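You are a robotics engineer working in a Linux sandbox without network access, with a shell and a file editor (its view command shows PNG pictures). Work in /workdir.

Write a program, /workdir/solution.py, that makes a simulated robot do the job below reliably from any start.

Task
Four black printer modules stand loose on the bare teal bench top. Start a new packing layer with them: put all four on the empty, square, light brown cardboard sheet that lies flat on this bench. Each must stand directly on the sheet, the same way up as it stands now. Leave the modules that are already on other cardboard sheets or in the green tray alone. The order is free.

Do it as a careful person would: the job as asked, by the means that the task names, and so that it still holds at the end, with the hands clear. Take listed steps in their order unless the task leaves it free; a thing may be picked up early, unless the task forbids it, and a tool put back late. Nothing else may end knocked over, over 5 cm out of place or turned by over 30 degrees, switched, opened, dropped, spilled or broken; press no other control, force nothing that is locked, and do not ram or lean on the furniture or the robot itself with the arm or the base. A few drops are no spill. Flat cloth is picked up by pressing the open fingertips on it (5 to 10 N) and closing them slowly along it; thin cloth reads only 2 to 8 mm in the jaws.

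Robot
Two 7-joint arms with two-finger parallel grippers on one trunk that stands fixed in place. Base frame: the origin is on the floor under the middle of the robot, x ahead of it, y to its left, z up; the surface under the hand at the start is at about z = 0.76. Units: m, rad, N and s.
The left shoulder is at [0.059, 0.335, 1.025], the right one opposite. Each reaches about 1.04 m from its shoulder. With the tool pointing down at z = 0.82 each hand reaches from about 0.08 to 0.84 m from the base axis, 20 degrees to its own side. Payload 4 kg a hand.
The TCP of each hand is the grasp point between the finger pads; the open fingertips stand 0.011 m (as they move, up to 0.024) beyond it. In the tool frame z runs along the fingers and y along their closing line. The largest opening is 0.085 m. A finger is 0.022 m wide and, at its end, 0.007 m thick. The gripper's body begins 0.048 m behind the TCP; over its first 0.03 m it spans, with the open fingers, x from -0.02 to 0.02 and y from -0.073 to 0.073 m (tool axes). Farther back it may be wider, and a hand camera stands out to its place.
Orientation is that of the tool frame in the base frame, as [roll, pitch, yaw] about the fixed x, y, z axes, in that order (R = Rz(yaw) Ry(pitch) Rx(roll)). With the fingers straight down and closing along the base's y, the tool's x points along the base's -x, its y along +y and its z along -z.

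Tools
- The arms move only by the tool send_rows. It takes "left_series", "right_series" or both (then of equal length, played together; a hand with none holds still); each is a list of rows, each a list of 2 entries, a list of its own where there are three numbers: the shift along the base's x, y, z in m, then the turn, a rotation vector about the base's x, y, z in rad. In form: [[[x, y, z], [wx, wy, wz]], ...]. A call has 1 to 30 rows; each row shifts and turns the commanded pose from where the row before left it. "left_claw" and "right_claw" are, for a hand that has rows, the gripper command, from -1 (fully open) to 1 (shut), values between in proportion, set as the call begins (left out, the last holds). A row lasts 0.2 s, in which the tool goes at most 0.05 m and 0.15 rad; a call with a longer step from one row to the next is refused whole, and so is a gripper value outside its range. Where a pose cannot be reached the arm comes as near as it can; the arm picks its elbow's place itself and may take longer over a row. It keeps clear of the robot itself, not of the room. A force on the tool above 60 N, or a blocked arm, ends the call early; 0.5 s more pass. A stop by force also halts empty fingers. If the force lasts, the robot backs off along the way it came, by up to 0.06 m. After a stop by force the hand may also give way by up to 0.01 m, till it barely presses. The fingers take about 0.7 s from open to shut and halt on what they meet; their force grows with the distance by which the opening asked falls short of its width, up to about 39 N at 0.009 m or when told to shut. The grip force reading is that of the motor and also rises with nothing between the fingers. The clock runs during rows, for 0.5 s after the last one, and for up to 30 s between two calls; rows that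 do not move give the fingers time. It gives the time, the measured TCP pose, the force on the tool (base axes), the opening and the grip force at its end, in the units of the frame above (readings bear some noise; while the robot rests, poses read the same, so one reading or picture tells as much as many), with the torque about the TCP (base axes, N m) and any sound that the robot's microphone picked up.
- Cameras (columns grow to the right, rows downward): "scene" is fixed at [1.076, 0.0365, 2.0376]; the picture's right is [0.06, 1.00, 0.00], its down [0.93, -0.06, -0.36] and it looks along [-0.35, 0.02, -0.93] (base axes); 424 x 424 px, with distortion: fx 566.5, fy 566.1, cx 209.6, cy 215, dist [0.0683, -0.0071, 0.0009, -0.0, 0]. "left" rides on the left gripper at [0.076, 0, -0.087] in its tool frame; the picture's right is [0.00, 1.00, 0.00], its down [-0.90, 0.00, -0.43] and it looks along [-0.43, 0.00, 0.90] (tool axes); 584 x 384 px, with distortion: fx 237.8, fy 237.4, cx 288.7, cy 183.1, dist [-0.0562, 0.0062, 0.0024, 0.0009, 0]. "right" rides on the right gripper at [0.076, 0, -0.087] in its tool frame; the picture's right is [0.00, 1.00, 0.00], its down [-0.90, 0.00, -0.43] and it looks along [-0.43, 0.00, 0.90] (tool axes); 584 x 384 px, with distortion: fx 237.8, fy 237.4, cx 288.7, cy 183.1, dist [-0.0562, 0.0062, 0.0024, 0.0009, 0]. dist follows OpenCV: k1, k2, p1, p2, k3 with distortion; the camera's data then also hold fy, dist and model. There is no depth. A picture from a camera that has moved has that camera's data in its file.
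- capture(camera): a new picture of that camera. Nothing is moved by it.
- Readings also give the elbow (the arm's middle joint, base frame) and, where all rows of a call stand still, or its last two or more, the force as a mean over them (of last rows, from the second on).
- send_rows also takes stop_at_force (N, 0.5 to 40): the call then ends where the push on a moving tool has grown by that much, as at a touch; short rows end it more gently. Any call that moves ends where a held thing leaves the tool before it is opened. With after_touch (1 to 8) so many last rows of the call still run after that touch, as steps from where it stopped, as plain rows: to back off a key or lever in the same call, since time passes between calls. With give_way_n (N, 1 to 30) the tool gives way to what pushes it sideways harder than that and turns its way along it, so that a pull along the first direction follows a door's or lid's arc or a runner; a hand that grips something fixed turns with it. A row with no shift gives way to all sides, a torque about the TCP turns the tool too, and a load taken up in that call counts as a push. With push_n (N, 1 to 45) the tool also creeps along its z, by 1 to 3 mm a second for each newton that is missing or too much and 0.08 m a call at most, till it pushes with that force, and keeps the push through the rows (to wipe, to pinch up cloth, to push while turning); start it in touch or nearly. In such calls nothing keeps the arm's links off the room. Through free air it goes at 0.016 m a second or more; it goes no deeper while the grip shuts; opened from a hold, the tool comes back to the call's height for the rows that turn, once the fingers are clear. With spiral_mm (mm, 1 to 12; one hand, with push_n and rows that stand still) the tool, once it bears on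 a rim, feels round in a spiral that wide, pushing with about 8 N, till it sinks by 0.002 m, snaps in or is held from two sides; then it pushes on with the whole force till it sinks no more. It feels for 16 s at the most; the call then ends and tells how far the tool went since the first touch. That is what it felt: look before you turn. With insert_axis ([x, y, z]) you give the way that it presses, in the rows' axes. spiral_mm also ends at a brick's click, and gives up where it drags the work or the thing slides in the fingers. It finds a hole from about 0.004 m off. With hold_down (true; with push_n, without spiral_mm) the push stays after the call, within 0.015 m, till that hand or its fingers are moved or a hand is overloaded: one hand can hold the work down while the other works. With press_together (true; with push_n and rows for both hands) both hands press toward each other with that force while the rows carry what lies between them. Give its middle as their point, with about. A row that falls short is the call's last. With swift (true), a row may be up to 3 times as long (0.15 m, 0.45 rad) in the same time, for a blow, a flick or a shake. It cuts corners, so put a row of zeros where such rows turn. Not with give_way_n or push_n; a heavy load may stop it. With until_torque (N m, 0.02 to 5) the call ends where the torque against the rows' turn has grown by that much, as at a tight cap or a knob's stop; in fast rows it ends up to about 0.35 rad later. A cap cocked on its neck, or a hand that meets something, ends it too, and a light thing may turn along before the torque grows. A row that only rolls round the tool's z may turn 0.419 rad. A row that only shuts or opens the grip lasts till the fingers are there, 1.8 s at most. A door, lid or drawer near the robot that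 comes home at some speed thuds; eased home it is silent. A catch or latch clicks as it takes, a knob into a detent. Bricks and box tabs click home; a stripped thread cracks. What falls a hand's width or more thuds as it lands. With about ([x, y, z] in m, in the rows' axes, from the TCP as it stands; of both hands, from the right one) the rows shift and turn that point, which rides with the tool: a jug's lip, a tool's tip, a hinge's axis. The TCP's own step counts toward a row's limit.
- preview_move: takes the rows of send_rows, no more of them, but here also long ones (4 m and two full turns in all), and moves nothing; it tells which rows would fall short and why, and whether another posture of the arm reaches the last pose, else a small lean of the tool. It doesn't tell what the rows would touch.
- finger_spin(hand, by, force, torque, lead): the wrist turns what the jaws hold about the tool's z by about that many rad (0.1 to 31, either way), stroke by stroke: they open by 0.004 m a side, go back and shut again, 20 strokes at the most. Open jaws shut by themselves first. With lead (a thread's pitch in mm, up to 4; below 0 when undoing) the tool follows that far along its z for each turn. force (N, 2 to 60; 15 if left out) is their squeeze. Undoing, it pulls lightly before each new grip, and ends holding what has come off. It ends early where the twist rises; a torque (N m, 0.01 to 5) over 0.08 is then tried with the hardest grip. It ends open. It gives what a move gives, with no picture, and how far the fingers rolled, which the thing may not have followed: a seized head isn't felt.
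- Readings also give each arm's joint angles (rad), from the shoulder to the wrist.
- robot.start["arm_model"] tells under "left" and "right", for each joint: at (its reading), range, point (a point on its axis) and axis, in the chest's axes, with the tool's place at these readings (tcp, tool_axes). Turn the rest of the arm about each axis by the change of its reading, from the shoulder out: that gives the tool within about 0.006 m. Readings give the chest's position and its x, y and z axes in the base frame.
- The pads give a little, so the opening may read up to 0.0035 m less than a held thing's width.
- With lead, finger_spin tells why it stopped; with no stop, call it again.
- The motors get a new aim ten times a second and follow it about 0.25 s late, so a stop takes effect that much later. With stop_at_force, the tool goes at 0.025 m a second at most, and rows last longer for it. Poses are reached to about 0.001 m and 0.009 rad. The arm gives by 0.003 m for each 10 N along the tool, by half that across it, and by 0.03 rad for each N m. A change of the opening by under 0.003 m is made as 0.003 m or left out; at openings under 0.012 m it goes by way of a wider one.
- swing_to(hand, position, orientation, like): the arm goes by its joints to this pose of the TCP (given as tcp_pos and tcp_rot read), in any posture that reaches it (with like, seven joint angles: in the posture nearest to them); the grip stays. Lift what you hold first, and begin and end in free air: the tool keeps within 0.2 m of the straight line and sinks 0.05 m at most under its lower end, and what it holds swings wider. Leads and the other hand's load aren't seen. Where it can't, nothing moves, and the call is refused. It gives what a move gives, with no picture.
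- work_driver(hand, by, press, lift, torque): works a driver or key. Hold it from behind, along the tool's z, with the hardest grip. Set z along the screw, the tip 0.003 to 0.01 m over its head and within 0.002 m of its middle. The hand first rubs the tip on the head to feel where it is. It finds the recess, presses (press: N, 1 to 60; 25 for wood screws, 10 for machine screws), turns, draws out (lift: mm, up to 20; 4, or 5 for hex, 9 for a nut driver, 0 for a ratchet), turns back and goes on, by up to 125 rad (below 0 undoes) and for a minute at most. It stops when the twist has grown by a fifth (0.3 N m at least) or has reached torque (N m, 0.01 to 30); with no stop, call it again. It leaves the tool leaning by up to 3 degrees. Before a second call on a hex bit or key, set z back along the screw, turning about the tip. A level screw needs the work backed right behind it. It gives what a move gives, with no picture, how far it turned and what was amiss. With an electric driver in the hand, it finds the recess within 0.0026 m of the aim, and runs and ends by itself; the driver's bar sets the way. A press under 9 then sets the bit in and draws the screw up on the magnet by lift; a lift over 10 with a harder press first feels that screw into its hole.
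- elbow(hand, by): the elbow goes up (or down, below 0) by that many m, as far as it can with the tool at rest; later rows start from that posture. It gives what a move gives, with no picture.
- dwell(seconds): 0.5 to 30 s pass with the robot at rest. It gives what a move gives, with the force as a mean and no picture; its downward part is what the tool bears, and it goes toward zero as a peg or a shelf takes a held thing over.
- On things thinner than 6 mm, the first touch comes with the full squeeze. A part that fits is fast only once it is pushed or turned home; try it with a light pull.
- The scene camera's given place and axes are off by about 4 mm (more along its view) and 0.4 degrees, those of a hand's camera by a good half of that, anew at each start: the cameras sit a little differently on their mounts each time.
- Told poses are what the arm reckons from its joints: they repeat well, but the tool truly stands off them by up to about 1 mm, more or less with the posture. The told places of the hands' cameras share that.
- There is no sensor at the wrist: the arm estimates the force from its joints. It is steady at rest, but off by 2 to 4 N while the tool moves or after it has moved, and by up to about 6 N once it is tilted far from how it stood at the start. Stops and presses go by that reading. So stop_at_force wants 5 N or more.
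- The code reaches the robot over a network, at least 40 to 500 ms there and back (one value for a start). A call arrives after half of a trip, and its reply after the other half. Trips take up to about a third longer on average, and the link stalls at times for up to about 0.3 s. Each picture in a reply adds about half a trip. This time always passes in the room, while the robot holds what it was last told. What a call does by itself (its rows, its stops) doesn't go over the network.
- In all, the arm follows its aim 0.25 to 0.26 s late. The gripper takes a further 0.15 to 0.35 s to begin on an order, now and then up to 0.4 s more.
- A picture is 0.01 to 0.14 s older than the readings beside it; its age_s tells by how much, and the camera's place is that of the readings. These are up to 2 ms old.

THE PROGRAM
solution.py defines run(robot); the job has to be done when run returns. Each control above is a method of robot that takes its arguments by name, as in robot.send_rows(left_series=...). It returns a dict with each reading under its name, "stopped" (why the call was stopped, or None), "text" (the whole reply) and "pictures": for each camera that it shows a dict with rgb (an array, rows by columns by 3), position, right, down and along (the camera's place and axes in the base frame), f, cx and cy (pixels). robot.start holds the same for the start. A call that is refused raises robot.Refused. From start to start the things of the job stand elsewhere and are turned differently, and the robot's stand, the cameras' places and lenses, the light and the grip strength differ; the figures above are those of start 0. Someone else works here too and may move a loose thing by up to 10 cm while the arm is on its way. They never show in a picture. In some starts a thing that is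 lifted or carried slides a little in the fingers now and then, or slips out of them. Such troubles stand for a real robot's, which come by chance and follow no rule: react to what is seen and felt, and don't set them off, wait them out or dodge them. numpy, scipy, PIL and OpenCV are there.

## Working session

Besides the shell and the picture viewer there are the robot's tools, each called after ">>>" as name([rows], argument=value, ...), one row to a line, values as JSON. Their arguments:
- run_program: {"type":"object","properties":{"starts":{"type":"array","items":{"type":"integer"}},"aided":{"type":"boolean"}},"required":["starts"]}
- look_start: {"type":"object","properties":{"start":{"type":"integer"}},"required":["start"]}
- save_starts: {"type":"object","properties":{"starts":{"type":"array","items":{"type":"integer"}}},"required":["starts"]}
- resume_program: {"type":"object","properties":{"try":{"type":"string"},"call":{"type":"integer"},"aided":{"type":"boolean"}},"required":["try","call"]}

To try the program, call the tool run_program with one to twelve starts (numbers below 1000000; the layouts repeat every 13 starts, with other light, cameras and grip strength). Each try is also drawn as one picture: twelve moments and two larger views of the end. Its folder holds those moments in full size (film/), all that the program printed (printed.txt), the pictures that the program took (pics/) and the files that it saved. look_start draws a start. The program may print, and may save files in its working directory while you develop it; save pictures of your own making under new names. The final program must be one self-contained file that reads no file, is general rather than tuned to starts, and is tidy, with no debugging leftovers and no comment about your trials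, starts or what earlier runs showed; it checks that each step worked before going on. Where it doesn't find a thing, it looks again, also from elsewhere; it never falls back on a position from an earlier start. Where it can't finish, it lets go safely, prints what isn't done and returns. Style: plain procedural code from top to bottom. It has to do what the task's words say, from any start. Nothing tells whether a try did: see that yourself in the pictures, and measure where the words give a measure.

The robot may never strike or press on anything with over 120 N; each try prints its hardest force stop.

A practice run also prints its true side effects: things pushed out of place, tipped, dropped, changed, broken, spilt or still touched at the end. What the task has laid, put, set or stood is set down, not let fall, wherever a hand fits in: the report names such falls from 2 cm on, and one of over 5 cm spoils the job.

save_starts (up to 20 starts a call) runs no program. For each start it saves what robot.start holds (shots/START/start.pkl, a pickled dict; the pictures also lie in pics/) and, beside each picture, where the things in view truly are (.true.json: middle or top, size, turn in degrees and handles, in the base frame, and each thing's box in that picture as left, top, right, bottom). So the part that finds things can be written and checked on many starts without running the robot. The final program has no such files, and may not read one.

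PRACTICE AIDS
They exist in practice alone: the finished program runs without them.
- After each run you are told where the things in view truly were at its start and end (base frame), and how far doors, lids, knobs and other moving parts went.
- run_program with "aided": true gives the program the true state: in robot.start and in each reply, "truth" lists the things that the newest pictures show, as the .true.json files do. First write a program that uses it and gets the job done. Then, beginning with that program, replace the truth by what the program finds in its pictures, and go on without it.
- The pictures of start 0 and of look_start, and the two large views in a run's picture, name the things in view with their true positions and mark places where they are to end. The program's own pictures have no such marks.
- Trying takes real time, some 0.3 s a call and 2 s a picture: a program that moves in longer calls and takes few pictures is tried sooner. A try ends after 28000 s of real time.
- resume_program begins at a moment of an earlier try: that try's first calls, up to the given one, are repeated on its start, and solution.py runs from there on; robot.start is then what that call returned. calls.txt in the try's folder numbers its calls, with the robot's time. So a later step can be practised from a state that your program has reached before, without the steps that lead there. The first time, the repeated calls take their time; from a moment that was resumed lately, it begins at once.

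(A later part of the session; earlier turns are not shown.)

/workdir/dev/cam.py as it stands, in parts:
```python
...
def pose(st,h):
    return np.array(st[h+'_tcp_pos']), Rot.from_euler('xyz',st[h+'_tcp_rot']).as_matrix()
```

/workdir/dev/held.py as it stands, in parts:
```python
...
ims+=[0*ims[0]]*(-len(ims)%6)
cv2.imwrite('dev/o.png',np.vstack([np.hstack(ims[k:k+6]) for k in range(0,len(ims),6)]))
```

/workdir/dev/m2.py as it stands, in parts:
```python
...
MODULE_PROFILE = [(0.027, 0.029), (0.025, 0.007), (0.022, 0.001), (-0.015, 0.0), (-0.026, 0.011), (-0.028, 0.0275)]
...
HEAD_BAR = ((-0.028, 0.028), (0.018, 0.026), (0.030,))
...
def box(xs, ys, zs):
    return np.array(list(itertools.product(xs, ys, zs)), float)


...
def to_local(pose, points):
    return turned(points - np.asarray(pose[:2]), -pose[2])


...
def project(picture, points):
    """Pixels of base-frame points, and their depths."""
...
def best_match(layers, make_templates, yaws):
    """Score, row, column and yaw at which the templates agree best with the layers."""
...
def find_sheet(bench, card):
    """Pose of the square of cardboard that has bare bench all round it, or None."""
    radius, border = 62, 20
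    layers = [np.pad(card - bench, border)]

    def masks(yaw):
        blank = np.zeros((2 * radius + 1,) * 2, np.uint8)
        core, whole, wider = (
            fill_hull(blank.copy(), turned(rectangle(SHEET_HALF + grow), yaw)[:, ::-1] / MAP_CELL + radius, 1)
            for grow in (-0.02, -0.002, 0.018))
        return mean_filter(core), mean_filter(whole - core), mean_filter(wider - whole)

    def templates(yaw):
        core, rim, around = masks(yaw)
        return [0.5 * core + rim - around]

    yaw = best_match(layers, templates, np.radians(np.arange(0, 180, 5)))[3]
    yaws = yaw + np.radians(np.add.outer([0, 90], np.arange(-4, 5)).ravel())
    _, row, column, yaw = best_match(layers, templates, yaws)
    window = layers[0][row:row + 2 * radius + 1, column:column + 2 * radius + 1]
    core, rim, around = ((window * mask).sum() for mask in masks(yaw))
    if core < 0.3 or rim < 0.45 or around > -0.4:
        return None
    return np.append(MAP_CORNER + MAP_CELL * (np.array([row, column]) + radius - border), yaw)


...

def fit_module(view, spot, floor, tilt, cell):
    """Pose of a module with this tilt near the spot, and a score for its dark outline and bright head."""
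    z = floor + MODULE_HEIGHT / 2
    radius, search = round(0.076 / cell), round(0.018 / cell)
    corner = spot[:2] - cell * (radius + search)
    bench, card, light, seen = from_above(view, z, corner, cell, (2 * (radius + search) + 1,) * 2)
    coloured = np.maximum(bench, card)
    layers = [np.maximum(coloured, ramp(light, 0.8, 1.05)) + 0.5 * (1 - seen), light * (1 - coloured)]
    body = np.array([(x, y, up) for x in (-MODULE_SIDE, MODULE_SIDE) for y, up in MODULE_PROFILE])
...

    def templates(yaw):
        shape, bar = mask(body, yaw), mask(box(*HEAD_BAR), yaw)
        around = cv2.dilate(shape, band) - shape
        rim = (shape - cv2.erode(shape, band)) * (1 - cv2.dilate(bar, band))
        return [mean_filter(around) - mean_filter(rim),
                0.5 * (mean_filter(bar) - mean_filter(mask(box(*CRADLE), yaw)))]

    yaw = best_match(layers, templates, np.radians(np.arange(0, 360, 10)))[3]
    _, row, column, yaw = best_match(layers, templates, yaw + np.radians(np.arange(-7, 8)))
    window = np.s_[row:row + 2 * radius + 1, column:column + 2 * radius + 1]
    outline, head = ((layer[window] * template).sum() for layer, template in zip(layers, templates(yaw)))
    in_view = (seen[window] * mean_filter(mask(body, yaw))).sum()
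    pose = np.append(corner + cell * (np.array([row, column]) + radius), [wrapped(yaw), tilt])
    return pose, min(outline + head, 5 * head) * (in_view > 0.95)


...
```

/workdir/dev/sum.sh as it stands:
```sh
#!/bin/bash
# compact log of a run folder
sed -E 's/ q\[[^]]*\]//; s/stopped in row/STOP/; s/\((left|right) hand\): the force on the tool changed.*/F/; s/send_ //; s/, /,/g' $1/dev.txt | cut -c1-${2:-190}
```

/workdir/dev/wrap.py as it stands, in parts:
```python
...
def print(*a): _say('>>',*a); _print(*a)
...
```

View /workdir/start0/pics/000_scene.png

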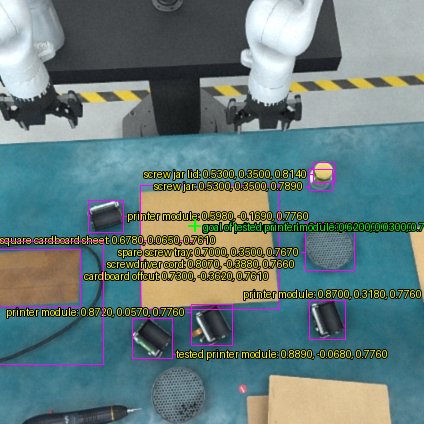

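```bash
cd /workdir; cp dev/main.py solution.py
```

```text
(no output)
```

>>> run_program(starts=[104,107,109])

```text
start 104: the program ran to its end; ended at 182 s after 110 calls; force stops 0; side effects: none; picture: runs/009_start104/film.png
truly, at the start (base frame, m): printer module middle [0.598, -0.169, 0.776], turned 104.0 degrees; square cardboard sheet middle [0.678, 0.065, 0.761], turned -90.0 degrees; printer module middle [0.87, 0.318, 0.776], turned -167.0 degrees; printer module middle [0.872, 0.057, 0.776], turned -155.0 degrees; tested printer module middle [0.889, -0.068, 0.776], turned -131.0 degrees; screw jar lid middle [0.53, 0.35, 0.814], turned -90.0 degrees; screw jar middle [0.53, 0.35, 0.789], turned -90.0 degrees; spare screw tray middle [0.7, 0.35, 0.767], turned -90.0 degrees; cardboard offcut middle [0.73, -0.362, 0.761], turned -91.0 degrees; screwdriver cord middle [0.807, -0.388, 0.766]
truly, at the end (base frame, m): printer module middle [0.617, -0.004, 0.779], turned 90.0 degrees; square cardboard sheet middle [0.678, 0.065, 0.761], turned -90.0 degrees; printer module middle [0.618, 0.133, 0.779], turned -180.0 degrees; printer module middle [0.74, 0.125, 0.779], turned -178.0 degrees; tested printer module middle [0.744, -0.004, 0.779], turned -178.0 degrees; screw jar lid middle [0.53, 0.35, 0.814], turned -90.0 degrees; screw jar middle [0.53, 0.35, 0.789], turned -90.0 degrees; spare screw tray middle [0.7, 0.35, 0.767], turned -90.0 degrees; cardboard offcut middle [0.73, -0.362, 0.761], turned -91.0 degrees; screwdriver cord middle [0.807, -0.388, 0.766]
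truly, parts that move: start lever turns from 0 (shut) to 5 (open) degrees: -0 at the start, -0 to -0 on the way, -0 at the end; screwdriver bit turns from 0 (shut) to 360 (open) degrees: 0 at the start, 0 to 0 on the way, 0 at the end
Looking again: the module did not get to its slot.
Done: all four modules stand on the sheet.

start 107: the program ran to its end; ended at 152 s after 92 calls; force stops 0; side effects: none; picture: runs/009_start107/film.png
truly, at the start (base frame, m): printer module middle [0.487, -0.067, 0.776], turned 158.0 degrees; square cardboard sheet middle [0.781, 0.115, 0.761], turned -151.0 degrees; printer module middle [0.923, 0.433, 0.776], turned 176.0 degrees; printer module middle [0.97, 0.156, 0.776], turned 95.0 degrees; tested printer module middle [0.89, -0.075, 0.776], turned -3.0 degrees; screw jar lid middle [0.58, 0.4, 0.814], turned -90.0 degrees; screw jar middle [0.58, 0.4, 0.789], turned -90.0 degrees; spare screw tray middle [0.75, 0.4, 0.767], turned -90.0 degrees
truly, at the end (base frame, m): printer module middle [0.691, 0.136, 0.779], turned -149.0 degrees; square cardboard sheet middle [0.781, 0.115, 0.761], turned -151.0 degrees; printer module middle [0.811, 0.207, 0.779], turned -149.0 degrees; printer module middle [0.863, 0.09, 0.779], turned 119.0 degrees; tested printer module middle [0.754, 0.027, 0.779], turned 30.0 degrees; screw jar lid middle [0.58, 0.4, 0.814], turned -90.0 degrees; screw jar middle [0.58, 0.4, 0.789], turned -90.0 degrees; spare screw tray middle [0.75, 0.4, 0.767], turned -90.0 degrees; cardboard offcut middle [0.78, -0.312, 0.761], turned -91.0 degrees
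truly, parts that move: start lever turns from 0 (shut) to 5 (open) degrees: -0 at the start, -0 to -0 on the way, -0 at the end; screwdriver bit turns from 0 (shut) to 360 (open) degrees: 0 at the start, 0 to 0 on the way, 0 at the end; direction switch slides from 0 (shut) to 8 (open) mm: -0 at the start, -0 to -0 on the way, -0 at the end
Done: all four modules stand on the sheet.

start 109: the program ran to its end; ended at 160 s after 92 calls; force stops 0; side effects: none; picture: runs/009_start109/film.png
truly, at the start (base frame, m): printer module middle [0.483, -0.398, 0.776], turned -11.0 degrees; square cardboard sheet middle [0.661, 0.078, 0.761], turned 14.0 degrees; printer module middle [0.842, 0.383, 0.776], turned 145.0 degrees; printer module middle [0.882, 0.058, 0.776], turned -166.0 degrees; tested printer module middle [0.877, -0.091, 0.776], turned -109.0 degrees; screw jar lid middle [0.53, 0.35, 0.814], turned -90.0 degrees; screw jar middle [0.53, 0.35, 0.789], turned -90.0 degrees; cardboard offcut middle [0.73, -0.362, 0.761], turned -91.0 degrees; spare screw tray middle [0.7, 0.35, 0.767], turned -90.0 degrees; screwdriver cord middle [0.807, -0.388, 0.766]
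truly, at the end (base frame, m): printer module middle [0.581, 0.123, 0.779], turned 14.0 degrees; square cardboard sheet middle [0.661, 0.078, 0.761], turned 14.0 degrees; printer module middle [0.712, 0.158, 0.779], turned -165.0 degrees; printer module middle [0.613, -0.009, 0.779], turned -165.0 degrees; tested printer module middle [0.743, 0.036, 0.779], turned -77.0 degrees; screw jar lid middle [0.53, 0.35, 0.814], turned -90.0 degrees; screw jar middle [0.53, 0.35, 0.789], turned -90.0 degrees; spare screw tray middle [0.7, 0.35, 0.767], turned -90.0 degrees; cardboard offcut middle [0.73, -0.362, 0.761], turned -91.0 degrees; screwdriver cord middle [0.807, -0.388, 0.766]
truly, parts that move: supply switch turns from -11 (shut) to 11 (open) degrees: 11 at the start, 11 to 11 on the way, 11 at the end; screwdriver speed dial turns from -50 (shut) to 50 (open) degrees: 50 at the start, 50 to 50 on the way, 50 at the end; start lever turns from 0 (shut) to 5 (open) degrees: -0 at the start, -0 to -0 on the way, -0 at the end; screwdriver bit turns from 0 (shut) to 360 (open) degrees: 0 at the start, 0 to 0 on the way, 0 at the end; direction switch slides from 0 (shut) to 8 (open) mm: -0 at the start, -0 to -0 on the way, -0 at the end
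Done: all four modules stand on the sheet.
```

```bash
cd /workdir; cat > dev/ev3.py <<'E'
import sys,pickle; sys.path.insert(0,'dev')
from m2 import *
from multiprocessing import Pool
C=pickle.load(open('dev/crops.pkl','rb'))
def f(o):
    r=[]
    for v in o['views']:
        a=[fit_module(v,o['pose'],o['floor'],t,0.001 if v['range']<.6 else .002) for t in (0,np.radians(25))]
        r.append((v['kind'],v['range'],a[0][1],a[1][1],a[0][0],a[1][0]))
    return r
if __name__=='__main__':
    cv2.setNumThreads(1)
    with Pool(2) as p: R=p.map(f,C)
    pickle.dump(R,open('dev/ev3.pkl','wb'))
    for tl in (1,0):
        X=[(sum(x[3]-x[2] for x in r),o,r) for o,r in zip(C,R) if (o['tilt']>20)==tl]
        X.sort(key=lambda x:x[0]*(1 if tl else -1))
        print('tilted' if tl else 'upright',len(X))
        for d,o,r in X[:15]: print(f" {d:.2f}",o['id'],o['name'],[(k[0],round(rg,2),round(a,2),round(b,2)) for k,rg,a,b,_,_ in r])
E
time python dev/ev3.py
```

```text
tilted 15
 0.02 008_start1:52 t [('s', 1.09, np.float32(0.72), np.float32(0.74))]
 0.18 008_start8:10 p [('l', 0.49, np.float32(0.87), np.float32(0.89)), ('l', 0.6, np.float32(0.74), np.float32(0.88)), ('s', 1.11, np.float32(0.84), np.float32(0.87))]
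 0.19 007_start2:38 t [('h', 0.17, np.float32(0.82), np.float32(1.01))]
 0.20 007_start2:37 t [('h', 0.17, np.float32(0.79), np.float32(0.99))]
 0.28 007_start2:14 t [('l', 0.66, np.float32(0.72), np.float32(0.86)), ('l', 0.53, np.float32(0.8), np.float32(0.96)), ('s', 1.04, np.float32(0.79), np.float32(0.78))]
 0.35 008_start10:30 t [('l', 0.53, np.float32(0.65), np.float32(0.95)), ('l', 0.56, np.float32(0.86), np.float32(0.97)), ('s', 1.03, np.float32(1.02), np.float32(0.97))]
 0.36 008_start8:41 p [('l', 0.56, np.float32(0.85), np.float32(0.94)), ('l', 0.53, np.float32(0.78), np.float32(0.91)), ('s', 1.13, np.float32(0.64), np.float32(0.78))]
 0.36 008_start1:43 t [('l', 0.58, np.float32(0.53), np.float32(0.89)), ('s', 1.09, np.float32(0.75), np.float32(0.75))]
 0.37 008_start1:43 p [('s', 1.11, np.float32(0.51), np.float32(0.88))]
 0.38 008_start1:52 p [('s', 1.11, np.float32(0.51), np.float32(0.88))]
 0.47 008_start1:46 t [('l', 0.52, np.float32(0.5), np.float32(0.84)), ('l', 0.46, np.float32(0.96), np.float32(1.06)), ('s', 1.09, np.float32(0.71), np.float32(0.74))]
 0.63 008_start11:30 p [('l', 0.52, np.float32(0.71), np.float32(0.77)), ('l', 0.57, np.float32(0.9), np.float32(1.0)), ('s', 1.07, np.float32(0.47), np.float32(0.94))]
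 0.76 008_start1:46 p [('l', 0.59, np.float32(0.5), np.float32(0.81)), ('l', 0.45, np.float32(0.99), np.float32(1.05)), ('s', 1.11, np.float32(0.48), np.float32(0.87))]
 0.77 008_start1:20 t [('l', 0.56, np.float32(0.84), np.float32(0.95)), ('l', 0.54, np.float32(0.92), np.float32(1.04)), ('s', 1.03, np.float32(-0.08), np.float32(0.45))]
 0.95 008_start1:10 p [('l', 0.55, np.float32(0.82), np.float32(0.91)), ('l', 0.53, np.float32(0.91), np.float32(0.98)), ('s', 1.06, np.float32(-0.08), np.float32(0.7))]
upright 251
 0.17 007_start8:20 pr [('l', 0.51, np.float32(0.82), np.float32(0.88)), ('l', 0.63, np.float32(0.78), np.float32(0.78)), ('s', 1.13, np.float32(0.71), np.float32(0.81))]
 0.10 008_start8:21 pr [('l', 0.51, np.float32(0.82), np.float32(0.87)), ('l', 0.62, np.float32(0.84), np.float32(0.81)), ('s', 1.13, np.float32(0.76), np.float32(0.84))]
 0.08 006_start3:0 p [('l', 0.59, np.float32(0.94), np.float32(0.99)), ('s', 1.15, np.float32(0.9), np.float32(0.92))]
 0.07 007_start7:13 pr [('h', 0.17, np.float32(0.88), np.float32(0.95))]
 0.05 006_start3:23 p [('h', 0.18, np.float32(1.15), np.float32(1.2))]
 0.04 007_start12:13 pr [('h', 0.17, np.float32(1.01), np.float32(1.05))]
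 0.04 006_start6:27 pr [('l', 0.52, np.float32(0.81), np.float32(0.9)), ('l', 0.62, np.float32(0.72), np.float32(0.7)), ('s', 1.13, np.float32(0.78), np.float32(0.76))]
 0.04 007_start8:0 p [('l', 0.51, np.float32(0.99), np.float32(0.98)), ('s', 1.15, np.float32(0.97), np.float32(1.02))]
 0.03 006_start6:3 pr [('s', 1.14, np.float32(0.72), np.float32(0.75))]
 0.03 006_start3:3 p [('h', 0.17, np.float32(1.1), np.float32(1.13))]
 0.03 008_start8:0 p [('l', 0.51, np.float32(1.01), np.float32(0.99)), ('s', 1.15, np.float32(0.97), np.float32(1.02))]
 0.02 006_start4:13 t [('h', 0.17, np.float32(1.13), np.float32(1.15))]
 0.02 006_start3:13 t [('h', 0.17, np.float32(1.06), np.float32(1.08))]
 0.02 006_start2:36 p [('h', 0.17, np.float32(1.15), np.float32(1.17))]
 0.01 006_start6:36 p [('h', 0.17, np.float32(1.14), np.float32(1.15))]
real	0m51.434s
user	1m38.248s
sys	0m1.117s
```

```bash
cd /workdir; cat > dev/mos3.py <<'E'
import sys,pickle; sys.path.insert(0,'dev')
from m2 import *
C=pickle.load(open('dev/crops.pkl','rb')); R=pickle.load(open('dev/ev3.pkl','rb'))
def pts(pose,floor,P):
    return [*pose[:2],floor+.016+.005*pose[3]]+Rotation.from_euler('xz',[-pose[3],pose[2]]).apply(P-[0,0,.016])
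body=np.array([(x,y,u) for x in(-.032,.032) for y,u in MODULE_PROFILE])
def tile(v,o,poses):
    c,_=project(v,np.array([*o['pose'][:2],.776])); s=v['f']*.06/v['range']*1.1; k=120/s
    M=np.array([[k,0,120-k*c[0]],[0,k,120-k*c[1]]],float)
    im=cv2.warpAffine(v['rgb'],M,(240,240),flags=cv2.INTER_CUBIC); im=np.uint8(255*(im/255)**.6)
    for p,col in zip(poses,((0,255,0),(255,0,255))):
        for P in (body,box(*HEAD_BAR)):
            px=project(v,pts(p,o['floor'],P))[0]*k+M[:,2]
            cv2.polylines(im,[cv2.convexHull(np.int32(px*16))],True,col,1,cv2.LINE_AA,4)
    return im
T=[]
for want in sys.argv[1:]:
    i,nm=want.split('/')
    best=max([(abs(o['tilt']>20)*9+sum(x[3]-x[2] for x in r),k) for k,(o,r) in enumerate(zip(C,R)) if o['id']==i and o['name']==nm])[1]
    o,r=C[best],R[best]
    for v,x in zip(o['views'],r):
        im=tile(v,o,x[4:]); cv2.putText(im,f"{i[2:]} t{o['tilt']:.0f} {x[2]:.2f} {x[3]:.2f}",(2,12),0,.4,(255,255,0),1); T.append(im)
while len(T)%6: T.append(T[0]*0)
cv2.imwrite('dev/o.png',np.vstack([np.hstack(T[i:i+6]) for i in range(0,len(T),6)])[...,::-1])
E
python dev/mos3.py 007_start8:20/pr 008_start8:10/p 007_start2:14/t 006_start6:27/pr 006_start3:0/p 007_start7:13/pr 006_start3:23/p 007_start2:37/t 007_start12:13/pr; bash dev/sum.sh runs/007_start2 150 | tail -42
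```

```text
  #63 120.6 r n15 [0.843,0.042,0.83,0.613,0.784] F[0.6,1.9,-0.1] w0.0851
  FIT [0.88,0.069,-2.478] 1.03 err [-3.4,-1.2] 1deg z0.776 t0
  #65 122.1 r n1 [0.846,0.043,0.83,0.663,0.784] F[2.7,1.1,1.6] w0.0851
  #66 123.3 r n1 [0.846,0.043,0.83,0.662,0.784] F[2.6,1.3,1.5] w0.0752
  #67 126.4 r n12 [0.879,0.07,0.788,0.663,0.784] F[0.8,0.7,-0.2] w0.0752
  #68 128.3 r n1 [0.879,0.07,0.788,0.661,0.785] F[0.8,0.6,0.1] w0.0576
  #69 130.0 r n5 [0.879,0.069,0.822,0.663,0.784] F[-0.6,1.3,-1.0] w0.0576
  HELD [([0.878,0.067,-2.461],0.81,5)]
WORLD [0.682,0.068,1.553] [[0.618,0.138,0.0],[0.62,0.002,-3.142],[0.82,-0.13,1.466]] 0.5s
  ROUTE -0.54 [[0.88,0.069,0.787,0.663,0.785],[0.813,0.102,0.789,0.663,0.785],[0.746,0.135,0.79,-0.017,0.785]] 0.034
  #73 135.4 r n17 [0.745,0.136,0.821,-0.01,0.782] F[1.1,2.3,0.7] w0.0568
  HELD [([0.743,0.135,3.142],0.809,4)]
WORLD [0.682,0.068,1.571] [[0.618,0.004,-3.142],[0.822,-0.132,1.414],[0.618,0.138,0.0]] 0.5s
  #77 141.4 r n20 [0.746,0.136,0.792,-0.01,0.78] F[0.4,0.5,0.8] w0.0568 STOP 20 F
  #78 142.6 r n1 [0.746,0.136,0.792,-0.01,0.78] F[0.3,0.7,0.5] w0.0756
  #79 144.1 r n4 [0.703,0.137,0.836,-0.019,0.784] F[1.7,0.9,1.3] w0.0756
  #80 145.6 r n4 [0.703,0.137,0.965,-0.019,0.78] F[1.9,1.2,0.8] w0.0851
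  #81 149.4 swing r n0 [0.58,-0.3,1.12,0.147,0.502] F[2.0,1.1,0.3] w0.0851
WORLD [0.682,0.068,1.553] [[0.618,0.14,0.0],[0.62,0.002,-3.142],[0.748,0.14,3.124],[0.819,-0.131,1.501]] 0.9s
PICK left [0.819,-0.131,1.501] {'pose': [0.819,-0.131,0.785,-0.07,0.785],'height': 0.025,'width': 0.071,'opening': 0.085,'module': [0.0,0.0,1.571]} 0.
  #85 155.5 l n16 [0.776,-0.129,0.827,-0.07,0.785] F[2.2,-0.1,0.0] w0.0851
  FIT [0.823,-0.134,1.326] 0.77 err [-1.0,2.2] -6deg z0.778 t25
  #87 157.9 l n3 [0.782,-0.124,0.826,-0.241,0.785] F[2.4,-0.6,0.4] w0.0851
  FIT [0.822,-0.134,1.326] 0.81 err [-1.1,3.2] -6deg z0.778 t25
  #89 159.4 l n1 [0.781,-0.124,0.827,-0.241,0.787] F[3.2,-0.7,-0.3] w0.0851
  #90 163.2 l n12 [0.822,-0.135,0.786,-0.241,0.785] F[4.4,-0.9,-0.6] w0.0851
  #91 164.9 l n1 [0.822,-0.135,0.786,-0.241,0.787] F[3.9,-1.0,-0.7] w0.0716
  #92 166.6 l n5 [0.821,-0.134,0.82,-0.241,0.785] F[3.9,-0.7,-0.7] w0.0712
  HELD [([0.83,-0.137,1.326],0.786,44)]
WORLD [0.682,0.068,1.553] [[0.62,0.142,0.0],[0.748,0.14,3.124],[0.62,0.002,-3.142]] 0.5s
  ROUTE 0.20 [[0.822,-0.134,0.785,-0.244,0.785],[0.783,-0.067,0.786,-0.244,0.785],[0.744,-0.001,0.788,-0.017,0.785]] 0.034
  #96 171.3 l n9 [0.743,-0.003,0.82,-0.014,0.785] F[2.9,-1.5,2.0] w0.0709
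  HELD [([0.752,-0.004,1.553],0.787,44)]
WORLD [0.682,0.068,1.553] [[0.62,0.142,0.0],[0.748,0.14,-3.142],[0.62,0.002,-3.142]] 0.5s
  #100 174.1 l n20 [0.742,-0.003,0.82,-0.017,0.785] F[3.2,-1.3,1.2] w0.0709 STOP 4 F
  #101 175.9 l n20 [0.743,-0.003,0.82,-0.017,0.785] F[2.6,-1.9,1.2] w0.0709 STOP 6 F
  #102 177.5 l n1 [0.743,-0.003,0.82,-0.017,0.785] F[2.9,-2.1,0.3] w0.0851
  #103 179.0 l n4 [0.7,-0.001,0.862,-0.016,0.785] F[3.3,-0.1,0.3] w0.0851
  #104 180.6 l n4 [0.7,-0.001,0.992,-0.017,0.784] F[3.5,-0.4,0.3] w0.0851
  #105 184.3 swing l n0 [0.58,0.3,1.12,-0.15,0.501] F[3.4,-0.2,0.5] w0.0851
WORLD [0.682,0.068,1.588] [[0.618,0.14,0.0],[0.616,0.0,-3.142],[0.772,-0.004,1.571],[0.748,0.136,-3.142]] 1.0s
>> Done: all four modules stand on the sheet.
```

View /workdir/dev/o.png

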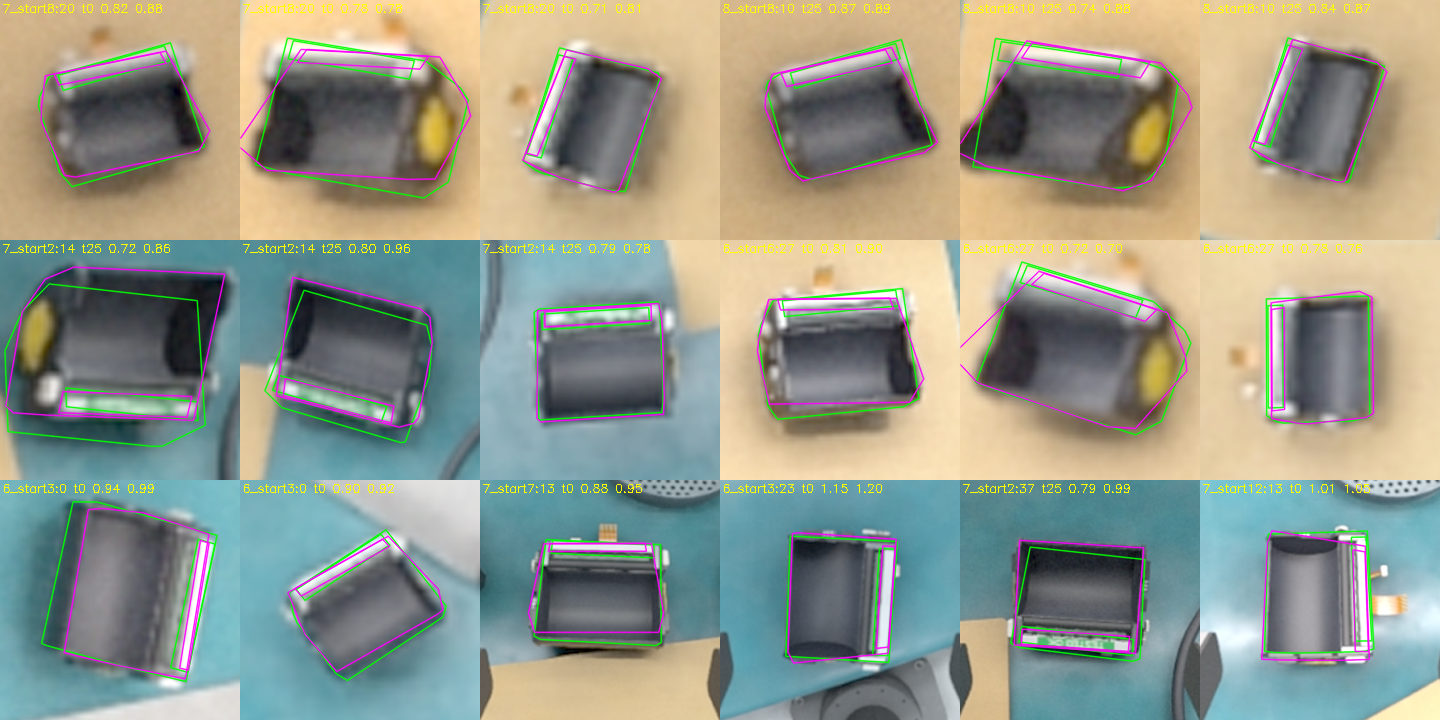

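```bash
cd /workdir; python - <<'E'
s=open('dev/m2.py').read()
s=s.replace("def fit_module(view, spot, floor, tilt, cell):","def fit_module(view, spot, floor, tilt, cell, yaws):")
s=s.replace("""    yaw = best_match(layers, templates, np.radians(np.arange(0, 360, 10)))[3]
    _, row, column, yaw = best_match(layers, templates, yaw + np.radians(np.arange(-7, 8)))
    window = np.s_""","""    _, row, column, yaw = best_match(layers, templates, yaws)
    window = np.s_""")
s=s.replace("return pose, min(outline + head, 5 * head) * (in_view > 0.95)","return pose, outline*(in_view > 0.95), head * (in_view > 0.95)")
open('dev/m4.py','w').write(s)
E
cat > dev/ev4.py <<'E'
import sys,pickle; sys.path.insert(0,'dev')
from m4 import *
from multiprocessing import Pool
C=[o for o in pickle.load(open('dev/crops.pkl','rb')) if not o['hover'] and any(v['kind']=='lookout' for v in o['views'])]
Y=np.radians(np.arange(-12,13,1.5))
def f(o):
    return np.array([[[ (lambda r:[r[1],r[2],*r[0][:2]])(fit_module(v,o['pose'],o['floor'],t,0.0015,[o['pose'][2]+y])) for v in o['views']] for y in Y] for t in (0,np.radians(25))])
if __name__=='__main__':
    cv2.setNumThreads(1)
    with Pool(2) as p: R=p.map(f,C)
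    pickle.dump((C,R),open('dev/ev4.pkl','wb'))
E
time python dev/ev4.py; cat > dev/ev5.py <<'E'
import pickle,numpy as np
C,R=pickle.load(open('dev/ev4.pkl','rb'))
def rep(name,fn):
    d=np.array([fn(o,r) for o,r in zip(C,R)]); t=np.array([o['tilt']>20 for o in C]); s=np.array([o['floor']>.761 for o in C])
    print(f"{name:18s} tilted",np.sort(d[t]).round(2),'| upright on sheet',np.sort(d[~t&s])[::-1][:6].round(2),(~t&s).sum(),'bench',np.sort(d[~t&~s])[::-1][:4].round(2))
H=lambda o:[v['kind']=='lookout' for v in o['views']]
for w in (1,.5,0):
  S=lambda r:r[...,0]+w*r[...,1]
  rep(f'free w{w}',lambda o,r:np.diff(S(r).max(1).sum(-1))[0])
  rep(f'yaw w{w}',lambda o,r:np.diff(S(r).sum(-1).max(1))[0])
  rep(f'yaw hands w{w}',lambda o,r:np.diff(S(r)[...,H(o)].sum(-1).max(1))[0])
E
python dev/ev5.py
```

```text
free w1            tilted [0.19 0.21 0.23 0.26 0.27 0.34 0.37 0.37 0.41 0.44] | upright on sheet [ 0.16  0.08  0.06 -0.04 -0.07 -0.07] 76 bench [ 0.05  0.04  0.04 -0.03]
yaw w1             tilted [0.22 0.25 0.27 0.27 0.28 0.36 0.36 0.37 0.38 0.46] | upright on sheet [ 0.24  0.15  0.11 -0.02 -0.04 -0.05] 76 bench [ 0.05  0.04  0.04 -0.03]
yaw hands w1       tilted [0.18 0.2  0.21 0.21 0.23 0.27 0.34 0.35 0.37 0.4 ] | upright on sheet [ 0.15  0.1   0.05  0.02 -0.   -0.02] 76 bench [ 0.03  0.   -0.01 -0.04]
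free w0.5          tilted [0.12 0.16 0.16 0.18 0.2  0.22 0.24 0.25 0.28 0.32] | upright on sheet [ 0.03 -0.04 -0.05 -0.06 -0.1  -0.12] 76 bench [ 0.02  0.02 -0.03 -0.05]
yaw w0.5           tilted [0.13 0.18 0.19 0.2  0.24 0.25 0.29 0.3  0.31 0.33] | upright on sheet [ 0.1   0.05  0.03 -0.05 -0.07 -0.09] 76 bench [ 0.02  0.01 -0.02 -0.07]
yaw hands w0.5     tilted [0.13 0.14 0.15 0.16 0.17 0.24 0.25 0.26 0.26 0.37] | upright on sheet [ 0.05  0.03 -0.   -0.03 -0.05 -0.07] 76 bench [-0.01 -0.01 -0.02 -0.03]
free w0            tilted [-0.01  0.05  0.06  0.08  0.08  0.09  0.1   0.18  0.18  0.19] | upright on sheet [-0.01 -0.03 -0.03 -0.04 -0.07 -0.07] 76 bench [0.05 0.04 0.04 0.01]
yaw w0             tilted [0.05 0.08 0.09 0.1  0.11 0.13 0.13 0.19 0.21 0.21] | upright on sheet [ 0.02 -0.03 -0.03 -0.04 -0.05 -0.05] 76 bench [0.05 0.04 0.03 0.01]
yaw hands w0       tilted [0.06 0.06 0.07 0.08 0.09 0.11 0.12 0.18 0.19 0.28] | upright on sheet [ 0.02  0.02 -0.02 -0.03 -0.03 -0.04] 76 bench [-0.   -0.01 -0.02 -0.02]
real	0m17.115s
user	0m33.050s
sys	0m0.365s
```

```bash
cd /workdir; cat > dev/ev6.py <<'E'
import sys,pickle; sys.path.insert(0,'dev')
import m4
from m4 import *
from multiprocessing import Pool
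C0,R0=pickle.load(open('dev/ev4.pkl','rb'))
d=np.array([np.diff((r[...,0]+r[...,1]).max(1).sum(-1))[0] for r in R0])
C=[o for o,x in zip(C0,d) if x>-.2]
Y=np.radians(np.arange(-8,9,2))
def f(cfg):
    m4.HEAD_BAR=((-.028,.028),cfg[0],(cfg[1],)); m4.CRADLE=((-.028,.028),cfg[2],(.028,))
    D=[];E=[];S=[]
    for o in C:
        r=[[fit_module(v,o['pose'],o['floor'],t,0.0015,o['pose'][2]+Y) for v in o['views']] for t in (0,np.radians(25))]
        D.append(sum(b[1]+b[2]-a[1]-a[2] for a,b in zip(*r)))
        if o['tilt']<5: E+= [to_local(o['pose'],a[0][:2])[1] for a in r[0] if a[1]>0]; S+=[a[1]+a[2] for a in r[0] if a[1]>0]
    D=np.array(D); t=np.array([o['tilt']>20 for o in C])
    return f"{cfg} tilted {np.sort(D[t])[:3].round(2)} upright {np.sort(D[~t])[::-1][:3].round(2)} yerr {np.mean(E)*1e3:.1f} {np.std(E)*1e3:.1f} score {np.mean(S):.2f}"
if __name__=='__main__':
    cv2.setNumThreads(1); print(len(C))
    cf=[(y,z,c) for y in((.018,.026),(.019,.028),(.021,.028),(.021,.030)) for z in(.027,.030,.032) for c in((-.024,.010),)]
    with Pool(2) as p: print('\n'.join(p.map(f,cf)))
E
time python dev/ev6.py
```

```text
66
((0.018, 0.026), 0.027, (-0.024, 0.01)) tilted [0.19 0.25 0.26] upright [0.12 0.09 0.04] yerr 1.8 2.6 score 0.94
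((0.018, 0.026), 0.03, (-0.024, 0.01)) tilted [0.2  0.22 0.25] upright [0.16 0.08 0.05] yerr 1.1 2.5 score 0.93
((0.018, 0.026), 0.032, (-0.024, 0.01)) tilted [0.11 0.12 0.15] upright [0.13 0.12 0.11] yerr 0.5 2.7 score 0.92
((0.019, 0.028), 0.027, (-0.024, 0.01)) tilted [0.07 0.23 0.33] upright [0.25 0.18 0.14] yerr 0.8 2.6 score 0.90
((0.019, 0.028), 0.03, (-0.024, 0.01)) tilted [0.12 0.21 0.22] upright [0.19 0.13 0.13] yerr 0.0 2.7 score 0.89
((0.019, 0.028), 0.032, (-0.024, 0.01)) tilted [0.08 0.1  0.11] upright [0.23 0.19 0.18] yerr -0.5 2.9 score 0.88
((0.021, 0.028), 0.027, (-0.024, 0.01)) tilted [0.01 0.28 0.35] upright [0.28 0.21 0.15] yerr 0.2 2.5 score 0.91
((0.021, 0.028), 0.03, (-0.024, 0.01)) tilted [0.08 0.17 0.21] upright [0.19 0.15 0.14] yerr -0.6 2.6 score 0.90
((0.021, 0.028), 0.032, (-0.024, 0.01)) tilted [0.02 0.03 0.06] upright [0.24 0.19 0.19] yerr -1.3 3.0 score 0.89
((0.021, 0.03), 0.027, (-0.024, 0.01)) tilted [-0.11  0.25  0.34] upright [0.35 0.26 0.16] yerr -0.3 2.6 score 0.85
((0.021, 0.03), 0.03, (-0.024, 0.01)) tilted [-0.05  0.08  0.12] upright [0.25 0.22 0.22] yerr -1.2 3.0 score 0.84
((0.021, 0.03), 0.032, (-0.024, 0.01)) tilted [-0.01  0.02  0.03] upright [0.29 0.25 0.25] yerr -1.8 3.3 score 0.83
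real	0m26.948s
user	0m52.053s
sys	0m1.413s
```

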